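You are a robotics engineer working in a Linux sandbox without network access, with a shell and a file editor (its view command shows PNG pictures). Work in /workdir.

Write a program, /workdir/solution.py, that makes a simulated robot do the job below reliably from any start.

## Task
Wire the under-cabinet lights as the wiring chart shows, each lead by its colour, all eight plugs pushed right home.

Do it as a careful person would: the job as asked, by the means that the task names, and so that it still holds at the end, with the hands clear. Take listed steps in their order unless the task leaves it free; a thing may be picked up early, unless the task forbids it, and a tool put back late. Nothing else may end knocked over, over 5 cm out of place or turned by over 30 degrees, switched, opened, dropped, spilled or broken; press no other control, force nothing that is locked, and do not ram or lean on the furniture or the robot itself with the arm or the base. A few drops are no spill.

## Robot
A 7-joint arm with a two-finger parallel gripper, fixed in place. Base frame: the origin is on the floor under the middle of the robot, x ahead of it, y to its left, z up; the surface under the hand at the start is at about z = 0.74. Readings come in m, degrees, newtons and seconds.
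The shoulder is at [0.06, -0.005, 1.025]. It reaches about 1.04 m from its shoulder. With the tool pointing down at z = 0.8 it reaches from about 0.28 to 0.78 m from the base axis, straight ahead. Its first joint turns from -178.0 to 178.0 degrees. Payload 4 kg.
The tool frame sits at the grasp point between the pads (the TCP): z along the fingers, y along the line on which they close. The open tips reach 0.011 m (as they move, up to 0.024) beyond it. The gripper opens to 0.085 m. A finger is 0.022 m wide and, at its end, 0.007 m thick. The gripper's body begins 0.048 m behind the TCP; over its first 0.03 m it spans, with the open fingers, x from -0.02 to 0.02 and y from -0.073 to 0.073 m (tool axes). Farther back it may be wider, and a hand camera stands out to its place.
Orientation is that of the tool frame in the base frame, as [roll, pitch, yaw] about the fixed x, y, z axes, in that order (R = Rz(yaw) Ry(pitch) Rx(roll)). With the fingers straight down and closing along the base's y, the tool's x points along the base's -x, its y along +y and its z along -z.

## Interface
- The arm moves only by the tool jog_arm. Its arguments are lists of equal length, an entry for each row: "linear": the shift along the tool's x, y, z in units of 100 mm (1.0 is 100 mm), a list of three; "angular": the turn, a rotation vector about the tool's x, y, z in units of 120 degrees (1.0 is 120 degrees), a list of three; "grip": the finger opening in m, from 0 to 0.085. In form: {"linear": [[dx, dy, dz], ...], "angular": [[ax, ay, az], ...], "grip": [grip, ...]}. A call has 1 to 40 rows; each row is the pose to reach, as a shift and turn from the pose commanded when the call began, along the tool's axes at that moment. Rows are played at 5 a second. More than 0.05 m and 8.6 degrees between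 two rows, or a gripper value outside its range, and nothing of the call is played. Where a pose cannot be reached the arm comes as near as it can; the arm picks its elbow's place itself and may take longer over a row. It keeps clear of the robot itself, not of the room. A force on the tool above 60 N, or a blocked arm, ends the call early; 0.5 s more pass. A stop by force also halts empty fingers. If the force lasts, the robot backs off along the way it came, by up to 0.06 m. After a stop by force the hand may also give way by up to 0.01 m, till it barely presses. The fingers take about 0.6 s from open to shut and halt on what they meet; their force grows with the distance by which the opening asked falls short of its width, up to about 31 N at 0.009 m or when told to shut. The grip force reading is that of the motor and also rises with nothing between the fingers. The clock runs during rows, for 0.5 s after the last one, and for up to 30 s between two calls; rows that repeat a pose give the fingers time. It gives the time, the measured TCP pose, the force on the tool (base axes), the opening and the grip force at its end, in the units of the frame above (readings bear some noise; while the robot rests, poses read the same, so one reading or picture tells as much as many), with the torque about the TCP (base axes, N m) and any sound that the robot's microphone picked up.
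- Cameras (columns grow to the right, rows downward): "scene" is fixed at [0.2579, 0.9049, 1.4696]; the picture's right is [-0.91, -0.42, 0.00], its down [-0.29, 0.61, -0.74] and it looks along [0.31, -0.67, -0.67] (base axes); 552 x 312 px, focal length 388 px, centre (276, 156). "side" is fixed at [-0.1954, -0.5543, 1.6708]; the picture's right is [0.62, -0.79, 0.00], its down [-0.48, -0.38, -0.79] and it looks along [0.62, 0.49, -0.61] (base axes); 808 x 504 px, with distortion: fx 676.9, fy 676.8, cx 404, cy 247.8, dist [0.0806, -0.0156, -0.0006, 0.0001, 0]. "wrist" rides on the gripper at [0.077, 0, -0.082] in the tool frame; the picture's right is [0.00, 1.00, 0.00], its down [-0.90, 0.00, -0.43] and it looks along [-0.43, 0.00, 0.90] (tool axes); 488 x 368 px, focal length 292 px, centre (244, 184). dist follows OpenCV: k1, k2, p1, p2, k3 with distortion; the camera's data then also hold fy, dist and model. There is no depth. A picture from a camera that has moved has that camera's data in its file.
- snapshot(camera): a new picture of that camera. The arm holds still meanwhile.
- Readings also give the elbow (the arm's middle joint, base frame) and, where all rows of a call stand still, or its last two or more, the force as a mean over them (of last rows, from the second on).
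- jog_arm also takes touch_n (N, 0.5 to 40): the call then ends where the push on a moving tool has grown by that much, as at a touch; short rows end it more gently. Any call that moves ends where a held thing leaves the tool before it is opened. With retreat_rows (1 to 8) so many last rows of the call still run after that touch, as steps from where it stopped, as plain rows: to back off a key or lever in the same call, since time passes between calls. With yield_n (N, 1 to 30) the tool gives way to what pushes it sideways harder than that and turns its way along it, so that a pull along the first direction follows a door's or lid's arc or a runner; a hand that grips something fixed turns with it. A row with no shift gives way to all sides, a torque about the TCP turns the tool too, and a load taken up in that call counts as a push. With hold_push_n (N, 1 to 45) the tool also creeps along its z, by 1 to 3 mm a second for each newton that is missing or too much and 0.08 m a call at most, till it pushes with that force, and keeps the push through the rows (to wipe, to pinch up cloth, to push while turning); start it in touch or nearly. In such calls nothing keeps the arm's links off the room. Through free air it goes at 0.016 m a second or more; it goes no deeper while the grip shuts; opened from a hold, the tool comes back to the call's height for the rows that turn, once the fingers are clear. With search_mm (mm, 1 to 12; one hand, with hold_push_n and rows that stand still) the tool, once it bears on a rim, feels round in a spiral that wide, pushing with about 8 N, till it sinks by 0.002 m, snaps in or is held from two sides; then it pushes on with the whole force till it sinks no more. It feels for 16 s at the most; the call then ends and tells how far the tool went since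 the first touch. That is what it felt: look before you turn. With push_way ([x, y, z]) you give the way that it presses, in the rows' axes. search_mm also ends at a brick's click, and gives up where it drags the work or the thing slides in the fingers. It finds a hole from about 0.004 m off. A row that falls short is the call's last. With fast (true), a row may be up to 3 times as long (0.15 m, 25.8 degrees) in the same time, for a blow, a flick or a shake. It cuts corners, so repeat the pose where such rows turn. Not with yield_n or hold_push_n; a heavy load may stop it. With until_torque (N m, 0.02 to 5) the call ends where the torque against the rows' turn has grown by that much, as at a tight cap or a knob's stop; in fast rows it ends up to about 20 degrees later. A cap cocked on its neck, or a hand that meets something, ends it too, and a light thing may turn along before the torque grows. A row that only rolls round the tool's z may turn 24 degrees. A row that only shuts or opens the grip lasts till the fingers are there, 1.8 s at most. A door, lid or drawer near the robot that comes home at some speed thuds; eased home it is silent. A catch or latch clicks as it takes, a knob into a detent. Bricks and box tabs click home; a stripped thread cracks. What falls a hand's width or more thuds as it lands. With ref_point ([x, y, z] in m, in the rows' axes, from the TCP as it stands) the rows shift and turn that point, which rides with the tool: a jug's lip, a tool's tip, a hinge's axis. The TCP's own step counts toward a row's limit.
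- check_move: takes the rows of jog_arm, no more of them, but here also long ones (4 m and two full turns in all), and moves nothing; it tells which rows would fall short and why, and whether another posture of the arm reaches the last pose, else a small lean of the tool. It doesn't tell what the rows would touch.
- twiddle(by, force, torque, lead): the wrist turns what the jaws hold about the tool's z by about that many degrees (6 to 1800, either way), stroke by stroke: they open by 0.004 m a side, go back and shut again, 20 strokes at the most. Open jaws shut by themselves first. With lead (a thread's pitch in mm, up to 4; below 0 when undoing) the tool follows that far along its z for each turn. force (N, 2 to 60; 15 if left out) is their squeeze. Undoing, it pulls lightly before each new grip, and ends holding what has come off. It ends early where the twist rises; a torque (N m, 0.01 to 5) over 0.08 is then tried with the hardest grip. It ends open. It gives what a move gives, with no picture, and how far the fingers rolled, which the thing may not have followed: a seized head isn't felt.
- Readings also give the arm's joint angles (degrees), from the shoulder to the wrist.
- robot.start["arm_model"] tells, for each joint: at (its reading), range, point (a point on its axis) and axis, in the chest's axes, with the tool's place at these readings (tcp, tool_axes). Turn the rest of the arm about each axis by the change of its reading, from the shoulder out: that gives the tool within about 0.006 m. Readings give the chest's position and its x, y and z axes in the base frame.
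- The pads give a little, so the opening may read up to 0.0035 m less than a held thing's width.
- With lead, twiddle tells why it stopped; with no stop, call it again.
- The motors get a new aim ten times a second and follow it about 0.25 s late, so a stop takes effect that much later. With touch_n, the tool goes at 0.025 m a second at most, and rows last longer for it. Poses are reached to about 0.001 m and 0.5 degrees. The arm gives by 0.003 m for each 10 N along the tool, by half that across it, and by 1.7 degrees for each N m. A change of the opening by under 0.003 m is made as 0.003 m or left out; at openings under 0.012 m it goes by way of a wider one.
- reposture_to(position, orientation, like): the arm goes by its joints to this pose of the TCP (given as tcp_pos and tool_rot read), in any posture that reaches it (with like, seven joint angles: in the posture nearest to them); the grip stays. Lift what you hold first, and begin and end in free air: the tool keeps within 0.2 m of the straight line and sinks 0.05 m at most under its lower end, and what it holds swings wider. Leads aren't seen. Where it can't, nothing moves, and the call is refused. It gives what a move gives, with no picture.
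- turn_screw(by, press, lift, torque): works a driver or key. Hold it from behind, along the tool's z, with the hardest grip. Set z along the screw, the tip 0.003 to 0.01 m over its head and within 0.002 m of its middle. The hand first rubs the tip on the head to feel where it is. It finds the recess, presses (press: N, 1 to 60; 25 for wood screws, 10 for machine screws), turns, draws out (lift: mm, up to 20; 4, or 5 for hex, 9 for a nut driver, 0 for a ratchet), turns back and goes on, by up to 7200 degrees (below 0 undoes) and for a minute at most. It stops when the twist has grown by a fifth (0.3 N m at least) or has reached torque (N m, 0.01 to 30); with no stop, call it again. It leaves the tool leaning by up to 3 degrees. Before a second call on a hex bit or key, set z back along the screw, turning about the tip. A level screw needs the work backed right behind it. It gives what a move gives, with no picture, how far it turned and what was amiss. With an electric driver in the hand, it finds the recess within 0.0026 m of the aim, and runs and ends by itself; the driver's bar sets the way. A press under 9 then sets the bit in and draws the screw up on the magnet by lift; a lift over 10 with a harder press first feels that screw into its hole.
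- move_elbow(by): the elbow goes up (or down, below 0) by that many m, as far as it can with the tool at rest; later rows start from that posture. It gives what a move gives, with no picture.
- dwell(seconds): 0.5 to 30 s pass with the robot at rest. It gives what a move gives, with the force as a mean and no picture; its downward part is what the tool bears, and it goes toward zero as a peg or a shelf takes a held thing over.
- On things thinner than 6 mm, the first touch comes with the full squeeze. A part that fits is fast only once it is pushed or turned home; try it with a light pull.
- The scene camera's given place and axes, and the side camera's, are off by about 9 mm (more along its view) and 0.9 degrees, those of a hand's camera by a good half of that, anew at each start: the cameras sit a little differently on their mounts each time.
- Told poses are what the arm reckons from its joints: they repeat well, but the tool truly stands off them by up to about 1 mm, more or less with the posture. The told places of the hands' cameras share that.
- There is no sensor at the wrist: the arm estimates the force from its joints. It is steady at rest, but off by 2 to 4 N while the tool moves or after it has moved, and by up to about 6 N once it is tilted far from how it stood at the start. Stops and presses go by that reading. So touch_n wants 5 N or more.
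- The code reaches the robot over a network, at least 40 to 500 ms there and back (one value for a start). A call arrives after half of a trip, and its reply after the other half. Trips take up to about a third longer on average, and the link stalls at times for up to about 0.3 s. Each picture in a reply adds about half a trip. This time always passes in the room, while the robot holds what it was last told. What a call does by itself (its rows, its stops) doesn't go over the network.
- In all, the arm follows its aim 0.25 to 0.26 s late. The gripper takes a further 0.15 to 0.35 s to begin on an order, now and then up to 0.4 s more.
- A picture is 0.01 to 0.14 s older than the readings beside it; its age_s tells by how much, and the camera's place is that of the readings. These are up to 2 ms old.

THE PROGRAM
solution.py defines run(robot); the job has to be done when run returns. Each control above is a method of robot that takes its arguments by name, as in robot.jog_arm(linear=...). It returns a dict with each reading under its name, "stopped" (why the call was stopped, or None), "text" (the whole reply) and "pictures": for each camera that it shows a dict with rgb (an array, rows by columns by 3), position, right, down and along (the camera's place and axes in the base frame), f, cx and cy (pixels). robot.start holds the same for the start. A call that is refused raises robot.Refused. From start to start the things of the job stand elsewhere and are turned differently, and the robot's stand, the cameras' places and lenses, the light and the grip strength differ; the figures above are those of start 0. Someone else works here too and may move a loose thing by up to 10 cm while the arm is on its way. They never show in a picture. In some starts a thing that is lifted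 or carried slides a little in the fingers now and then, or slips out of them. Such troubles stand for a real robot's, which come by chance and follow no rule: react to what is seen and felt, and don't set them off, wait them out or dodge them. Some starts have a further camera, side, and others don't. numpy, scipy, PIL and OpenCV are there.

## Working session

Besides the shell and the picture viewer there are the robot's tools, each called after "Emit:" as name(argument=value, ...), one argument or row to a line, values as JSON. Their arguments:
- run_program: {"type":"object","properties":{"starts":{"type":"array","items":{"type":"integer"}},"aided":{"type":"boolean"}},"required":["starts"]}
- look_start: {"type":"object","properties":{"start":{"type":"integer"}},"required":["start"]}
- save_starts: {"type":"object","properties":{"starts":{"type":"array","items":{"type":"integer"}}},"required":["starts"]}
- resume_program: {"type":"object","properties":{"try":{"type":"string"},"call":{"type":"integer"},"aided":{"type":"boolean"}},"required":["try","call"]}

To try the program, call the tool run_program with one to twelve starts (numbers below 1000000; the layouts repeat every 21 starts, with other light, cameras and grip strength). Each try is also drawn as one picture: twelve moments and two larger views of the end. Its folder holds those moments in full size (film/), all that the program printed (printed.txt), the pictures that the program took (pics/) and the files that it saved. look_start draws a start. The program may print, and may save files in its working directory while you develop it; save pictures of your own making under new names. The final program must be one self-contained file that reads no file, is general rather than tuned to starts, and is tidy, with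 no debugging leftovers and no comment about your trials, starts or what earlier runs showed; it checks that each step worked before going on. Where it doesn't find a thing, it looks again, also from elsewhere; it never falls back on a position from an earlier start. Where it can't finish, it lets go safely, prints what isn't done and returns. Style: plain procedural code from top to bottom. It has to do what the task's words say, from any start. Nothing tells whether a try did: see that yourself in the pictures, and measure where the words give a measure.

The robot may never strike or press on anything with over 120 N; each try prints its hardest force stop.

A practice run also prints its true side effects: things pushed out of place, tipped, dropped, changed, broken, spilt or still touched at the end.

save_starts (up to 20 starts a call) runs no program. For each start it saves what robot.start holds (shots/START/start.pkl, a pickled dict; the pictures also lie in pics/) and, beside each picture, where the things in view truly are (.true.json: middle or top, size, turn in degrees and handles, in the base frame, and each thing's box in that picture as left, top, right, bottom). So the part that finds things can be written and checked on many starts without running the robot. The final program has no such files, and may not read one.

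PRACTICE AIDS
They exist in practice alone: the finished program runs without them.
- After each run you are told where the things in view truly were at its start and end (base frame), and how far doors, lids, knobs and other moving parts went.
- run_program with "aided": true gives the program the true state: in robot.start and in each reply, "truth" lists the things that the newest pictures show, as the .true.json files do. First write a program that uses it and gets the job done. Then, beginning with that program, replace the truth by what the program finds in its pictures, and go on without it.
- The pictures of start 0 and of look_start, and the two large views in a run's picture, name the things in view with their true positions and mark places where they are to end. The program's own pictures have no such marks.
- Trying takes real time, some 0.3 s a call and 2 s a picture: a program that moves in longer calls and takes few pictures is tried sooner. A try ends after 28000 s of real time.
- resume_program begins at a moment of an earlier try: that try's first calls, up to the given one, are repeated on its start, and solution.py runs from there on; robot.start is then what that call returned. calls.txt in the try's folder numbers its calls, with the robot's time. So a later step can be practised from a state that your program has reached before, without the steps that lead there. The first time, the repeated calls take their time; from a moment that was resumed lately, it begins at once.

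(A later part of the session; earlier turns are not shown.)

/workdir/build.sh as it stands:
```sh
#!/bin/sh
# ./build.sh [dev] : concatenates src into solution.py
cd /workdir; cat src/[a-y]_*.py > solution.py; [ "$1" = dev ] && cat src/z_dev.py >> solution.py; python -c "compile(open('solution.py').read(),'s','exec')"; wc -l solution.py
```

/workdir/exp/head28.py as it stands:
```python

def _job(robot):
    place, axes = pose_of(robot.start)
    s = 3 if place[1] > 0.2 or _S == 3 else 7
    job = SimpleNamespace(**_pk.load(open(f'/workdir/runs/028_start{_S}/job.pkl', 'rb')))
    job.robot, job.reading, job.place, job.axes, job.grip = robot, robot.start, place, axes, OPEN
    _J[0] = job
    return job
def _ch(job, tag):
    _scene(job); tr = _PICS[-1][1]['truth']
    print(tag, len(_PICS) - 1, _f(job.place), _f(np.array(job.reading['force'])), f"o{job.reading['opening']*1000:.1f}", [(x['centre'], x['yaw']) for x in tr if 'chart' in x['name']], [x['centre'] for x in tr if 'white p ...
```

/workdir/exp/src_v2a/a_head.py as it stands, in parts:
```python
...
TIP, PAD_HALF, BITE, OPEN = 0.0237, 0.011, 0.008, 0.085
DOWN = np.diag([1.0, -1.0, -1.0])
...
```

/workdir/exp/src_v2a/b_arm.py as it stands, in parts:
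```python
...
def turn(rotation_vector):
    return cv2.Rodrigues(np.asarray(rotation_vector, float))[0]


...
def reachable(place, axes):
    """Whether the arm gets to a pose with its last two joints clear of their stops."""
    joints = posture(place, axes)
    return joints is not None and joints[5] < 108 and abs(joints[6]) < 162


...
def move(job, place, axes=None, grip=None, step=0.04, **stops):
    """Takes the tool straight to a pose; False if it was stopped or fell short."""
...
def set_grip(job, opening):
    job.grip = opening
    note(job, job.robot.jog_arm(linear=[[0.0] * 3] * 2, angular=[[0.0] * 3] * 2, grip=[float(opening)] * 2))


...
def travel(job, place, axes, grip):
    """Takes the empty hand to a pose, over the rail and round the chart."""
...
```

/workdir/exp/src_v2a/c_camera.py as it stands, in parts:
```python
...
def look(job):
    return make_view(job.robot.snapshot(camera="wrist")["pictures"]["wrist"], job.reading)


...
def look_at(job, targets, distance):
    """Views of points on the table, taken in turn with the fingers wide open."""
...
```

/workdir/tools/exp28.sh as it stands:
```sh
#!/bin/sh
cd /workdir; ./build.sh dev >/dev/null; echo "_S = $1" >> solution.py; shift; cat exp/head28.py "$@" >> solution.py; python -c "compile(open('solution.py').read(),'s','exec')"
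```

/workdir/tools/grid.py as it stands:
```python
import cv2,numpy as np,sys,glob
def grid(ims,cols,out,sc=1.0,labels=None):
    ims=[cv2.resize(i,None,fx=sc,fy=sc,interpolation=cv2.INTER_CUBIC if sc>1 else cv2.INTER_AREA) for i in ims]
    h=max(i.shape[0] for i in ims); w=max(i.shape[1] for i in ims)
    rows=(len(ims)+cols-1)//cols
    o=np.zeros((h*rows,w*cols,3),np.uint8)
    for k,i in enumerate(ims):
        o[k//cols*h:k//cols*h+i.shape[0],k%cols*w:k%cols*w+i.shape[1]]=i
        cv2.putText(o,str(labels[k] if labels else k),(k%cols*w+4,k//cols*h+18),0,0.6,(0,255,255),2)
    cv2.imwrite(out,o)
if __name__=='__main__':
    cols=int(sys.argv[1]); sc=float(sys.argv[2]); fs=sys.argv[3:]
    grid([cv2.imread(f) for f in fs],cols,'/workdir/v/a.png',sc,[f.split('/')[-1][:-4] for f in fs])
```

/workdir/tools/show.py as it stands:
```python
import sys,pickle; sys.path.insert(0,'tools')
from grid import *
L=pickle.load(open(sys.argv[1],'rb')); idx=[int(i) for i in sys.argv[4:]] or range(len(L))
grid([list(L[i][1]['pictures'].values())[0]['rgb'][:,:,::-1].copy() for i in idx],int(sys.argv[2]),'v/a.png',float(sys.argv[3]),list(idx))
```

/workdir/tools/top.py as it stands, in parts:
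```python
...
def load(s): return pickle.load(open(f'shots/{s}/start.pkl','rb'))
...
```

Emit:
resume_program(
  try="028_start3",
  call=212,
  aided=true,
)

```text
start 3: the program ran to its end; ended at 372 s after 30 calls; force stops 0; side effects: white led lead b is still touched; picture: runs/029_start3/film.png
truly, at the start (base frame, m): black lead middle [0.739, 0.285, 0.743]; black plug middle [0.785, 0.472, 0.747], turned -116.0 degrees; black plug middle [0.693, 0.097, 0.747], turned 139.0 degrees; red lead middle [0.615, 0.131, 0.743]; red plug middle [0.617, 0.384, 0.747], turned -120.0 degrees; red plug middle [0.613, -0.121, 0.747], turned -126.0 degrees; blue lead middle [0.78, 0.195, 0.744]; blue plug middle [0.844, 0.479, 0.747], turned -98.0 degrees; blue plug middle [0.716, -0.086, 0.747], turned -145.0 degrees; white lead middle [0.765, 0.032, 0.745]; white plug middle [0.69, 0.283, 0.747], turned -87.0 degrees; white plug middle [0.817, -0.221, 0.747], turned -72.0 degrees
truly, at the end (base frame, m): black lead middle [0.407, 0.308, 0.757]; black plug middle [0.505, 0.375, 0.775], turned 169.0 degrees; black plug middle [0.504, 0.228, 0.775], turned -12.0 degrees; red lead middle [0.384, 0.061, 0.756]; red plug middle [0.505, 0.176, 0.774], turned 124.0 degrees; red plug middle [0.503, -0.075, 0.774], turned -90.0 degrees; blue lead middle [0.383, 0.312, 0.755]; blue plug middle [0.504, 0.505, 0.774], turned -90.0 degrees; blue plug middle [0.504, 0.124, 0.774], turned -10.0 degrees; white lead middle [0.548, -0.021, 0.784]; white plug middle [0.678, 0.179, 0.747], turned -28.0 degrees; white plug middle [0.335, -0.14, 0.784], turned -94.0 degrees; wiring chart middle [0.545, 0.131, 0.82], turned -145.0 degrees
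{pitch=0.087 opening=0.021 place=(0.8113,-0.2166,0.7693) offset=(-0.0047,0,0.0227) bite=0.001 cost=0.604}
picked 2 (0.8117,-0.2165,0.7717) (0.5,0,2.3) o15.5 [([0.9, 0.1, 0.873], -94.0)] [[0.709, 0.288, 0.747], [0.817, -0.221, 0.748]]
way True 3 (0.8123,-0.2172,0.7881) (-0.1,0.4,-0.4) o15.5 [([0.9, 0.1, 0.873], -94.0)] [[0.709, 0.288, 0.747], [0.816, -0.221, 0.765]]
way True 4 (0.6436,-0.1369,0.8131) (1.8,1.3,-1.3) o15.5 [([0.868, 0.096, 0.873], -102.0)] [[0.709, 0.305, 0.747], [0.64, -0.139, 0.789]]
way True 5 (0.6036,-0.138,0.8502) (0.5,0.5,-1.9) o15.5 [([0.825, 0.08, 0.873], -111.0)] [[0.709, 0.313, 0.747], [0.6, -0.14, 0.827]]
way True 6 (0.4987,-0.1376,0.8498) (1.7,0,-0.1) o15.5 [([0.761, 0.054, 0.879], -121.0)] [[0.703, 0.293, 0.747], [0.495, -0.139, 0.826]]
way True 7 (0.491,-0.1369,0.8113) (2,0.6,7.3) o15.2 [([0.758, 0.052, 0.88], -121.0)] [[0.703, 0.292, 0.747], [0.488, -0.138, 0.787]]
pull 0.459 8 (0.4713,-0.1363,0.8094) (13.2,2.8,6.4) o15.2 [([0.761, 0.044, 0.885], -122.0)] [[0.698, 0.281, 0.747], [0.468, -0.138, 0.785]]
pull 0.434 9 (0.4274,-0.1397,0.8041) (2,1.3,-0.9) o15.2 [([0.562, 0.139, 0.82], -126.0)] [[0.683, 0.231, 0.747], [0.423, -0.141, 0.78]]
pull 0.409 10 (0.4139,-0.1372,0.8083) (1,1,-0.2) o15.2 [([0.561, 0.14, 0.821], -128.0)] [[0.684, 0.226, 0.747], [0.41, -0.139, 0.784]]
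pull 0.384 11 (0.3882,-0.1375,0.8073) (0.6,1.1,1.3) o15.2 [([0.559, 0.137, 0.821], -135.0)] [[0.682, 0.208, 0.747], [0.385, -0.139, 0.783]]
pull 0.359 12 (0.3632,-0.137,0.8082) (2.2,0.5,1.1) o15.2 [([0.556, 0.132, 0.821], -141.0)] [[0.68, 0.192, 0.747], [0.36, -0.139, 0.784]]
pull 0.334 13 (0.3382,-0.1378,0.8075) (1.2,-0.9,0.3) o15.2 [([0.545, 0.131, 0.82], -145.0)] [[0.678, 0.179, 0.747], [0.335, -0.14, 0.784]]
[] real 412s
```

```bash
cd /workdir; python tools/show.py runs/029_start3/log.pkl 3 0.9 4 5 6 7 8 9 10 11 13
```

```text
(no output)
```

View /workdir/v/a.png

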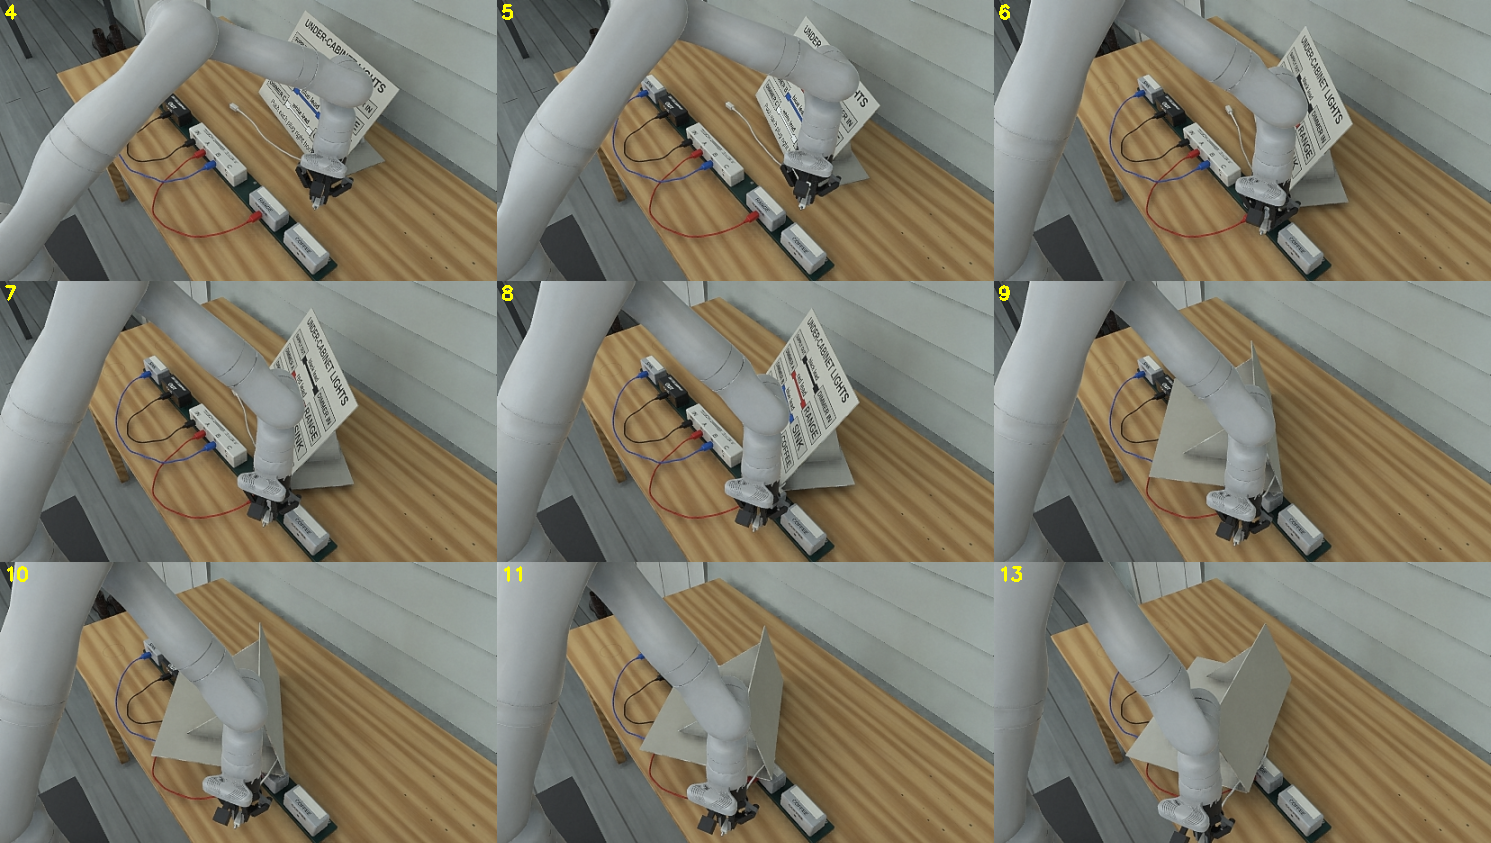

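```bash
cd /workdir; for r in 017 018; do echo == $r; cat runs/${r}_start7/printed.txt | cut -c1-220; sed -n '/^def _run(robot)/,$p' runs/${r}_start7/solution.py | tail -32 | cut -c1-220; done
```

```text
== 017
0.0032
pinched (0.7752,0.1264,0.7697) (-0.4,-1.2,-0.1) [([0.833, 0.377], -89.0)] [[0.679, 0.47, 0.748], [0.781, -0.034, 0.747]]
front (0.7393,0.1312,0.7747) (0,-1.8,-1.7) [([0.832, 0.377], -89.0)] [[0.679, 0.47, 0.748], [0.776, -0.024, 0.748]]
10 (0.7396,0.1379,0.7782) (0,-1.2,-1.4) [([0.832, 0.377], -89.0)] [[0.679, 0.47, 0.748], [0.775, -0.023, 0.749]]
25 (0.7396,0.1244,0.7745) (0.1,1.2,-1.6) [([0.832, 0.37], -89.0)] [[0.681, 0.464, 0.747], [0.77, -0.041, 0.753]]
40 (0.7397,0.1088,0.7713) (0.3,0.6,-1.3) [([0.832, 0.351], -87.0)] [[0.678, 0.44, 0.747], [0.756, -0.058, 0.751]]
52 (0.7401,0.0925,0.7686) (-0.2,0.8,-2) [([0.829, 0.331], -86.0)] [[0.677, 0.419, 0.747], [0.75, -0.073, 0.752]]
out (0.6943,0.0572,0.7893) (0.8,-0.6,-1.4) [([0.801, 0.295], -90.0)] [[0.676, 0.397, 0.747], [0.719, -0.104, 0.752]]
[] real 77s
def _run(robot):
    job = _job(robot)
    r = 15 if _pose((0, 0, 0), 0, 15)[1][0, 2] > 0 else -15
    p, a = _pose((0.781, 0.13, 0.747), -10, r)
    travel(job, p + 0.08 * Z, a, 0.03); look(job)
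    move(job, p + 0.012 * Z, a); move(job, p - 0.004 * Z, a, step=0.004, touch_n=6); move(job, job.place + 0.001 * Z); set_grip(job, 0.0); print(job.reading['opening']); _ch(job, 'pinched')
    move(job, *_pose((0.745, 0.135, 0.754), -10, r), step=0.01); _ch(job, 'front')
    for k, pitch in enumerate((10, 25, 40, 52)):
        move(job, *_pose((0.745, 0.135 - (0, 0.02, 0.04, 0.06)[k], 0.756), pitch, r * (1 + 0.12 * k)), step=0.004); _ch(job, pitch)
    move(job, *_pose((0.70, 0.05, 0.77), 20, r), step=0.01); _ch(job, 'out')
    let_go(job); look_at(job, [np.array([0.7, 0.12, TABLE])], 0.36)
== 018cat: runs/018_start7/printed.txt: No such file or directory
sed: can't read runs/018_start7/solution.py: No such file or directory
```

```bash
cd /workdir; python - <<'E'
import sys,pickle; sys.path.insert(0,'tools')
from grid import *
ims=[];n=[]
for r in ('017','018'):
    L=pickle.load(open(f'runs/{r}_start7/log.pkl','rb')); print(r,[list(x[1]['pictures'])[0][0] for x in L])
    idx=[i for i,x in enumerate(L) if 'wrist' in x[1]['pictures']]
    for i in idx[-6:]:
        ims.append(list(L[i][1]['pictures'].values())[0]['rgb'][:,:,::-1].copy()); n.append(f'{r}:{i}')
grid(ims,4,'v/a.png',0.75,n)
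E
```

```text
017 ['w', 's', 's', 's', 's', 's', 's', 's', 'w']Traceback (most recent call last):
  File "<stdin>", line 5, in <module>
FileNotFoundError: [Errno 2] No such file or directory: 'runs/018_start7/log.pkl'
```

View /workdir/v/a.png

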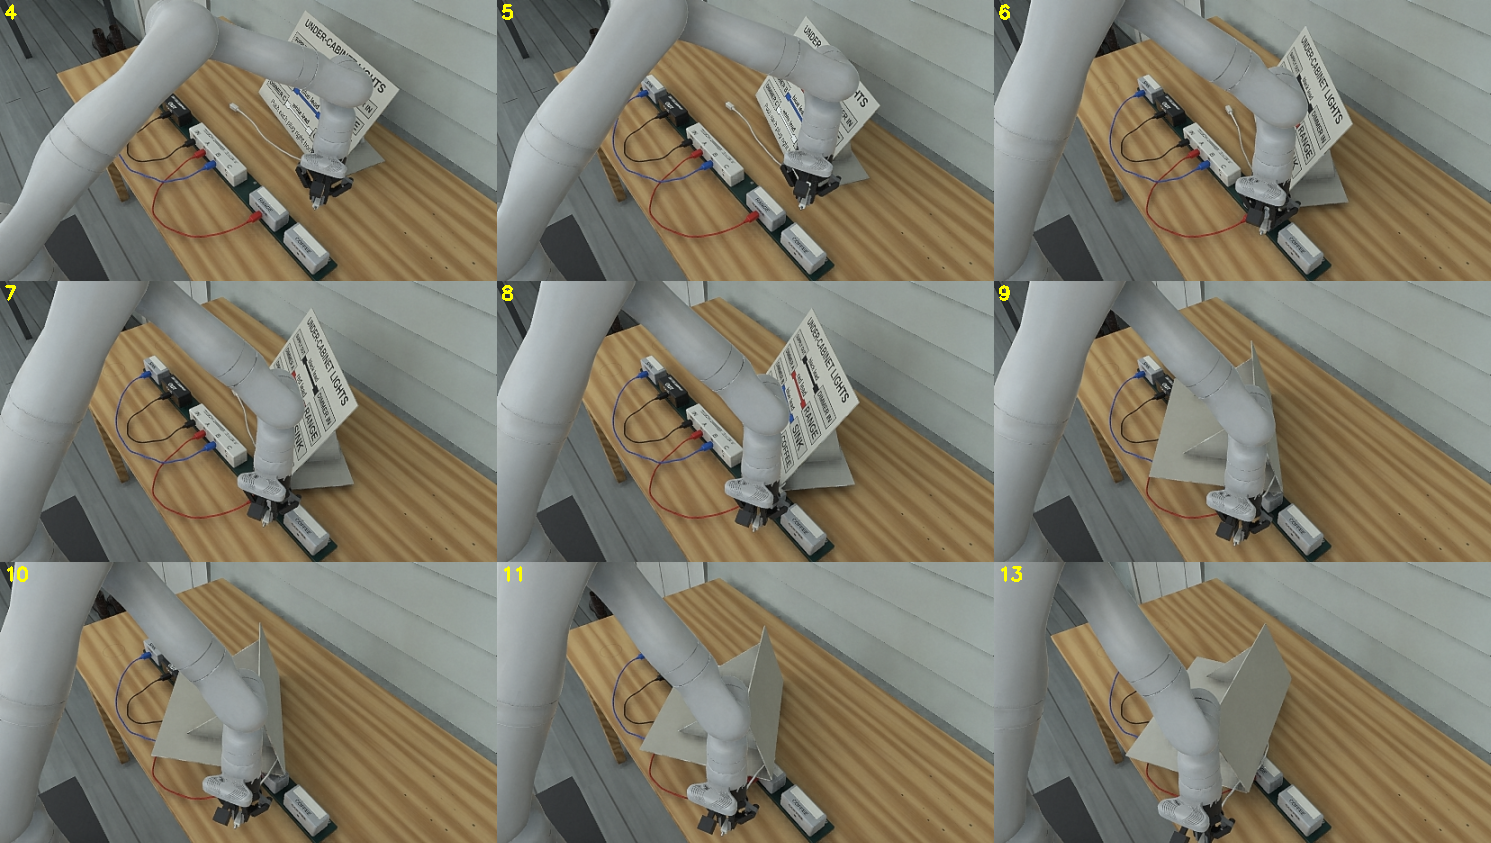

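```bash
cd /workdir; cat > exp/x5.py <<'E'
def _tilted(job, side, point, tilt):
    for lean in np.radians(np.arange(0, 40, 1.0)):
        axes = job.chart.axes @ turn(side * tilt * X) @ turn(-lean * Y) @ turn(side * np.pi / 2 * Z) @ DOWN
        place = point - (TIP - 0.002) * axes[:, 2]
        if reachable(place, axes): return place, axes, np.degrees(lean)
def _run(robot):
    job = _job(robot); side = -1
    c = job.chart; corner = c.foot + side * c.half * c.axes[:, 1]
    e = {3: 0.03, 7: 0.041}[_S]
    pt = corner + c.axes @ (e, side * 0.022, 0.003)
    p, a, l = _tilted(job, side, pt, 0.0); print(corner, pt, l)
    travel(job, p + (-0.02, side * 0.04, 0.08), a, 0.024); look(job)
    move(job, p + (0, side * 0.003, 0.015), a, step=0.02); look(job)
    move(job, p - 0.003 * Z, a, step=0.003, touch_n=6); print('down', job.place - p, job.reading['force'])
    set_grip(job, 0.0); _ch(job, 'pinched'); look(job)
    for tilt in (10, 20, 30, 40, 50, 58):
        t = np.radians(tilt); out = max(0.11 * np.sin(t) + 0.015 * np.cos(t) - 0.022, 0) * 0.7
        p, a, l = _tilted(job, side, pt + c.axes @ (0, side * out, 0.003 + 0.012 * np.sin(t)), t)
        move(job, p, a, step=0.004); _ch(job, f'tilt {tilt} lean {l:.0f}'); look(job); print('  ', job.reading['moment'], job.reading['joint angles'])
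    p, a, l = _tilted(job, side, pt + c.axes @ (0, side * out, 0.006), 0.1); move(job, p, a); look(job)
    set_grip(job, 0.024); move(job, job.place + (-0.02, side * 0.02, 0.05))
    look_at(job, [corner - (0.03, 0, 0)], 0.25); _ch(job, 'end')
E
tools/exp28.sh 3 exp/x5.py
```

```text
(no output)
```

Emit:
resume_program(
  try="028_start3",
  call=212,
  aided=true,
)

```text
start 3: the program ran to its end; ended at 368 s after 34 calls; force stops 0; side effects: none; picture: runs/030_start3/film.png
truly, at the start (base frame, m): black lead middle [0.739, 0.285, 0.743]; black plug middle [0.785, 0.472, 0.747], turned -116.0 degrees; black plug middle [0.693, 0.097, 0.747], turned 139.0 degrees; red lead middle [0.615, 0.131, 0.743]; red plug middle [0.617, 0.384, 0.747], turned -120.0 degrees; red plug middle [0.613, -0.121, 0.747], turned -126.0 degrees; blue lead middle [0.78, 0.195, 0.744]; blue plug middle [0.844, 0.479, 0.747], turned -98.0 degrees; blue plug middle [0.716, -0.086, 0.747], turned -145.0 degrees; white lead middle [0.765, 0.032, 0.745]; white plug middle [0.69, 0.283, 0.747], turned -87.0 degrees; white plug middle [0.817, -0.221, 0.747], turned -72.0 degrees
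truly, at the end (base frame, m): black lead middle [0.407, 0.308, 0.757]; black plug middle [0.505, 0.375, 0.775], turned 169.0 degrees; black plug middle [0.504, 0.228, 0.775], turned -12.0 degrees; red lead middle [0.384, 0.061, 0.756]; red plug middle [0.505, 0.176, 0.774], turned 124.0 degrees; red plug middle [0.503, -0.075, 0.774], turned -90.0 degrees; blue lead middle [0.383, 0.312, 0.755]; blue plug middle [0.504, 0.505, 0.774], turned -90.0 degrees; blue plug middle [0.504, 0.124, 0.774], turned -10.0 degrees; white lead middle [0.759, -0.041, 0.744]; white plug middle [0.665, 0.197, 0.747], turned 173.0 degrees; white plug middle [0.815, -0.279, 0.748], turned -92.0 degrees; wiring chart middle [0.828, 0.113, 0.873], turned -69.0 degrees
[ 0.79418547 -0.0993395   0.74      ] [ 0.82256588 -0.1233926   0.743     ] 10.0
down [-0.00080703 -0.00027211  0.00222967] [-0.5, 0.9, -0.2]
pinched 2 (0.818,-0.1233,0.7666) (-0.3,-0.1,-1.1) o3.2 [([0.9, 0.1, 0.873], -94.0)] [[0.709, 0.288, 0.747], [0.818, -0.22, 0.747]]
tilt 10 lean 10 4 (0.8193,-0.1281,0.7698) (-0.2,-0.8,-0.8) o3.2 [([0.904, 0.099, 0.873], -93.0)] [[0.71, 0.279, 0.747], [0.818, -0.228, 0.749]]
   [0.23, -0.03, -0.19] [-3.0, 74.7, 16.0, 27.7, -7.3, 67.9, -85.7]
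tilt 20 lean 10 6 (0.8178,-0.1361,0.7723) (2.2,-0.8,2.1) o3.2 [([0.894, 0.103, 0.875], -90.0)] [[0.711, 0.272, 0.747], [0.818, -0.238, 0.75]]
   [1.9, 0.3, -0.71] [0.8, 75.4, 20.8, 27.8, -3.0, 68.0, -90.0]
tilt 30 lean 10 8 (0.8167,-0.1444,0.7723) (2.3,0.7,3.9) o3.2 [([0.85, 0.114, 0.873], -77.0)] [[0.711, 0.257, 0.747], [0.818, -0.247, 0.752]]
   [1.76, 0.43, -1.03] [6.6, 78.3, 28.2, 27.4, 3.7, 68.4, -94.5]
tilt 40 lean 11 10 (0.8184,-0.1515,0.7745) (2.4,0.6,8.7) o3.2 [([0.825, 0.114, 0.873], -70.0)] [[0.659, 0.224, 0.747], [0.818, -0.254, 0.753]]
   [2.43, 0.3, -0.95] [10.4, 79.7, 33.0, 30.2, 7.9, 65.7, -98.6]
tilt 50 lean 12 12 (0.8203,-0.1593,0.7802) (2,-4.6,20.4) o3.2 [([0.827, 0.115, 0.873], -69.0)] [[0.662, 0.211, 0.747], [0.819, -0.259, 0.755]]
   [3.63, -0.19, -0.77] [14.1, 83.3, 39.0, 30.0, 12.8, 65.8, -103.8]
tilt 58 lean 13 14 (0.8191,-0.1634,0.7802) (-2.2,-9.7,35.7) o3.2 [([0.828, 0.12, 0.873], -69.0)] [[0.665, 0.199, 0.747], [0.818, -0.263, 0.756]]
   [4.41, -0.83, -0.23] [16.4, 86.1, 42.8, 30.5, 16.3, 65.6, -106.0]
end 18 (0.7297,-0.0977,0.8831) (1,1.6,-0.4) o85.3 [([0.828, 0.113, 0.873], -69.0)] [[0.665, 0.197, 0.747], [0.815, -0.279, 0.748]]
[] real 51s
```

```bash
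cd /workdir; python tools/show.py runs/030_start3/log.pkl 4 0.75 1 3 5 7 9 11 15 17 4 8 12 14
```

```text
(no output)
```

View /workdir/v/a.png

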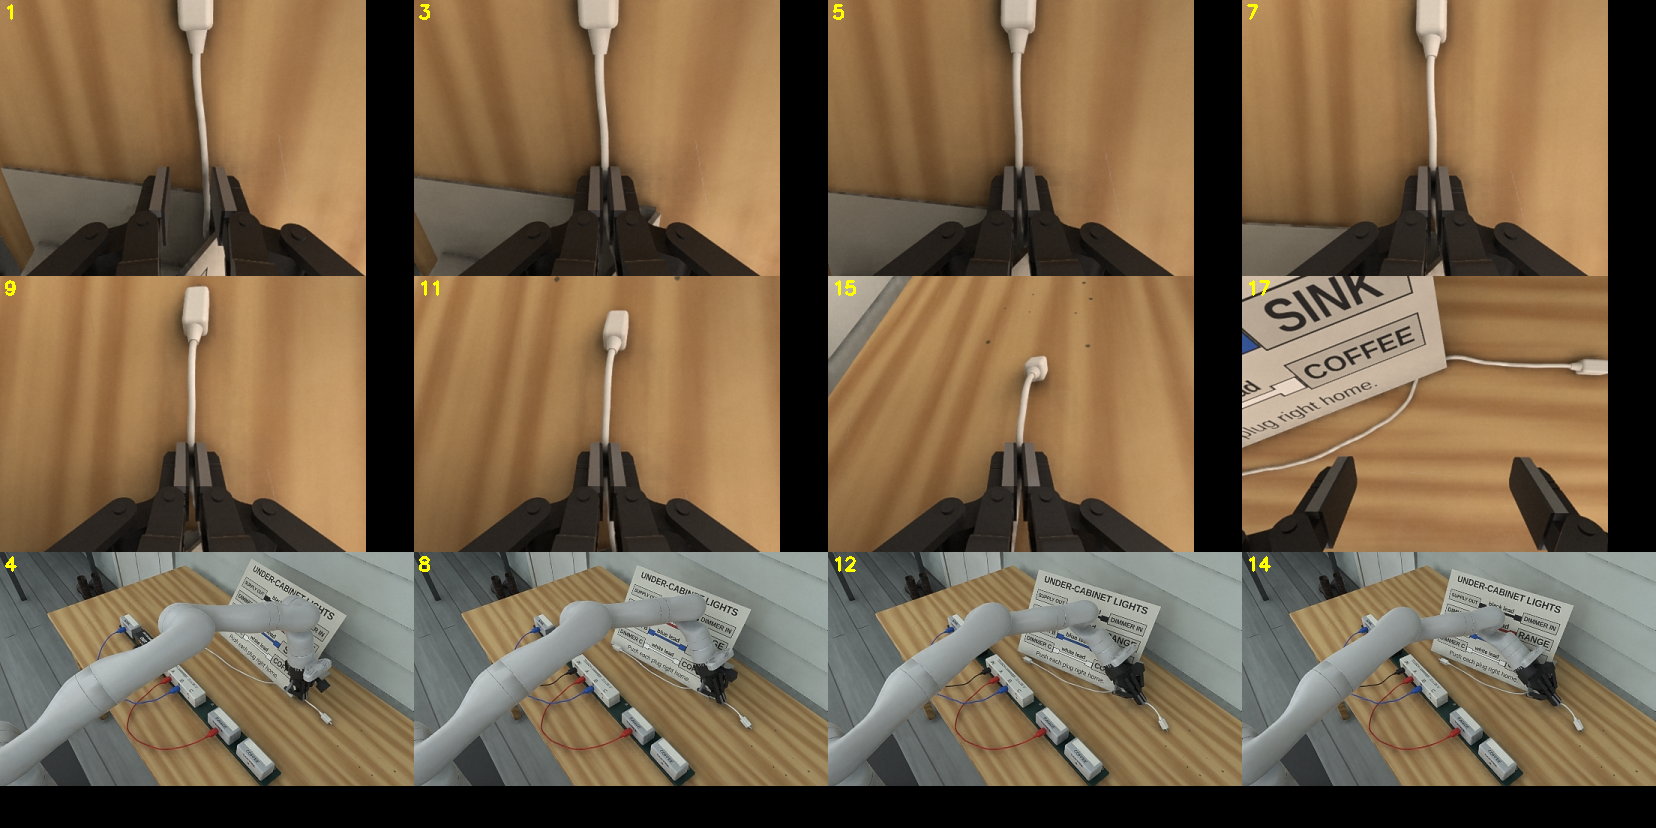

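```bash
cd /workdir
cat > exp/x5.py <<'E'
def _tilted(job, side, point, tilt, yaw=0.0):
    for lean in np.radians(np.arange(0, 40, 1.0)):
        axes = job.chart.axes @ turn(yaw * Z) @ turn(side * tilt * X) @ turn(-lean * Y) @ turn(side * np.pi / 2 * Z) @ DOWN
        place = point - (TIP - 0.002) * axes[:, 2]
        if reachable(place, axes): return place, axes, np.degrees(lean)
def _run(robot):
    job = _job(robot); side = -1
    c = job.chart; corner = c.foot + side * c.half * c.axes[:, 1]
    e = {3: 0.024, 7: 0.041}[_S]
    pt = corner + c.axes @ (e, side * 0.02, 0.003)
    p, a, l = _tilted(job, side, pt, 0.0)
    travel(job, p + (-0.02, side * 0.04, 0.08), a, 0.024)
    move(job, p + (0, side * 0.003, 0.015), a, step=0.02)
    move(job, p - 0.003 * Z, a, step=0.003, touch_n=6)
    set_grip(job, 0.0); _ch(job, 'pinched')
    for tilt in (10, 22, 34, 46, 58, 68):
        t = np.radians(tilt); out = max(0.11 * np.sin(t) + 0.015 * np.cos(t) - 0.02, 0) * _OUT
        p, a, l = _tilted(job, side, pt + c.axes @ (_BACK * min(tilt / 22, 1), side * out, 0.004 + _RISE * 0.11 * (1 - np.cos(t))), t)
        move(job, p, a, step=0.004); _ch(job, f'tilt {tilt} lean {l:.0f} M{job.reading["moment"]}')
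        if np.linalg.norm(job.reading['force']) > 30: break
    p, a, l = _tilted(job, side, pt + c.axes @ (-0.02, side * out, 0.006), 0.1); move(job, p, a, step=0.01); look(job)
    set_grip(job, 0.024); move(job, job.place + (-0.02, side * 0.02, 0.05))
    look_at(job, [corner - (0.03, 0, 0)], 0.25); _ch(job, 'end')
E
echo "_OUT, _BACK, _RISE = 0.8, 0.02, 0.8" > exp/p.py; tools/exp28.sh 3 exp/p.py exp/x5.py
```

```text
(no output)
```

Emit:
resume_program(
  try="028_start3",
  call=212,
  aided=true,
)

```text
start 3: the program ran to its end; ended at 370 s after 25 calls; force stops 0; side effects: none; picture: runs/031_start3/film.png
truly, at the start (base frame, m): black lead middle [0.739, 0.285, 0.743]; black plug middle [0.785, 0.472, 0.747], turned -116.0 degrees; black plug middle [0.693, 0.097, 0.747], turned 139.0 degrees; red lead middle [0.615, 0.131, 0.743]; red plug middle [0.617, 0.384, 0.747], turned -120.0 degrees; red plug middle [0.613, -0.121, 0.747], turned -126.0 degrees; blue lead middle [0.78, 0.195, 0.744]; blue plug middle [0.844, 0.479, 0.747], turned -98.0 degrees; blue plug middle [0.716, -0.086, 0.747], turned -145.0 degrees; white lead middle [0.765, 0.032, 0.745]; white plug middle [0.69, 0.283, 0.747], turned -87.0 degrees; white plug middle [0.817, -0.221, 0.747], turned -72.0 degrees
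truly, at the end (base frame, m): black lead middle [0.407, 0.308, 0.757]; black plug middle [0.505, 0.375, 0.775], turned 169.0 degrees; black plug middle [0.504, 0.228, 0.775], turned -12.0 degrees; red lead middle [0.384, 0.061, 0.756]; red plug middle [0.505, 0.176, 0.774], turned 124.0 degrees; red plug middle [0.503, -0.075, 0.774], turned -90.0 degrees; blue lead middle [0.383, 0.312, 0.755]; blue plug middle [0.504, 0.505, 0.774], turned -90.0 degrees; blue plug middle [0.504, 0.124, 0.774], turned -10.0 degrees; white lead middle [0.766, -0.063, 0.745]; white plug middle [0.674, 0.174, 0.747], turned 119.0 degrees; white plug middle [0.822, -0.298, 0.748], turned -79.0 degrees; wiring chart middle [0.817, 0.114, 0.873], turned -66.0 degrees
pinched 0 (0.8138,-0.1216,0.7663) (0.2,-0.8,-1.6) o2.7 [([0.9, 0.1, 0.873], -94.0)] [[0.709, 0.288, 0.747], [0.817, -0.22, 0.747]]
tilt 10 lean 10 M[0.34, 0.07, -0.15] 1 (0.8209,-0.1282,0.7695) (-0.5,-0.8,-0.9) o2.7 [([0.905, 0.099, 0.873], -92.0)] [[0.711, 0.278, 0.747], [0.818, -0.23, 0.749]]
tilt 22 lean 12 M[2.01, 0.17, -0.77] 2 (0.8303,-0.1415,0.7771) (1.2,0.2,2.2) o2.7 [([0.896, 0.101, 0.879], -88.0)] [[0.714, 0.261, 0.747], [0.824, -0.245, 0.752]]
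tilt 34 lean 12 M[1.37, 0.41, -0.66] 3 (0.8295,-0.1547,0.7786) (2.1,-0.8,2.4) o2.7 [([0.84, 0.107, 0.873], -72.0)] [[0.681, 0.227, 0.748], [0.827, -0.258, 0.754]]
tilt 46 lean 13 M[1.59, 0.06, -0.63] 4 (0.8297,-0.1604,0.789) (1.6,0.4,1.6) o2.7 [([0.827, 0.11, 0.875], -68.0)] [[0.674, 0.207, 0.747], [0.829, -0.26, 0.757]]
tilt 58 lean 15 M[2.95, 0.63, -0.56] 5 (0.8282,-0.1685,0.8019) (2,-0.6,4.5) o2.7 [([0.825, 0.111, 0.876], -67.0)] [[0.678, 0.19, 0.747], [0.829, -0.26, 0.76]]
tilt 68 lean 16 M[3.06, 0.22, -0.78] 6 (0.8275,-0.1718,0.8097) (1.9,-0.9,5.3) o2.7 [([0.817, 0.114, 0.874], -66.0)] [[0.674, 0.178, 0.747], [0.829, -0.253, 0.764]]
end 9 (0.7287,-0.0993,0.8834) (0.6,0,-0.1) o85.3 [([0.817, 0.114, 0.873], -66.0)] [[0.674, 0.174, 0.747], [0.822, -0.298, 0.748]]
[] real 55s
```

```bash
cd /workdir; python tools/show.py runs/031_start3/log.pkl 4 0.9 7 8 6 9
```

```text
(no output)
```

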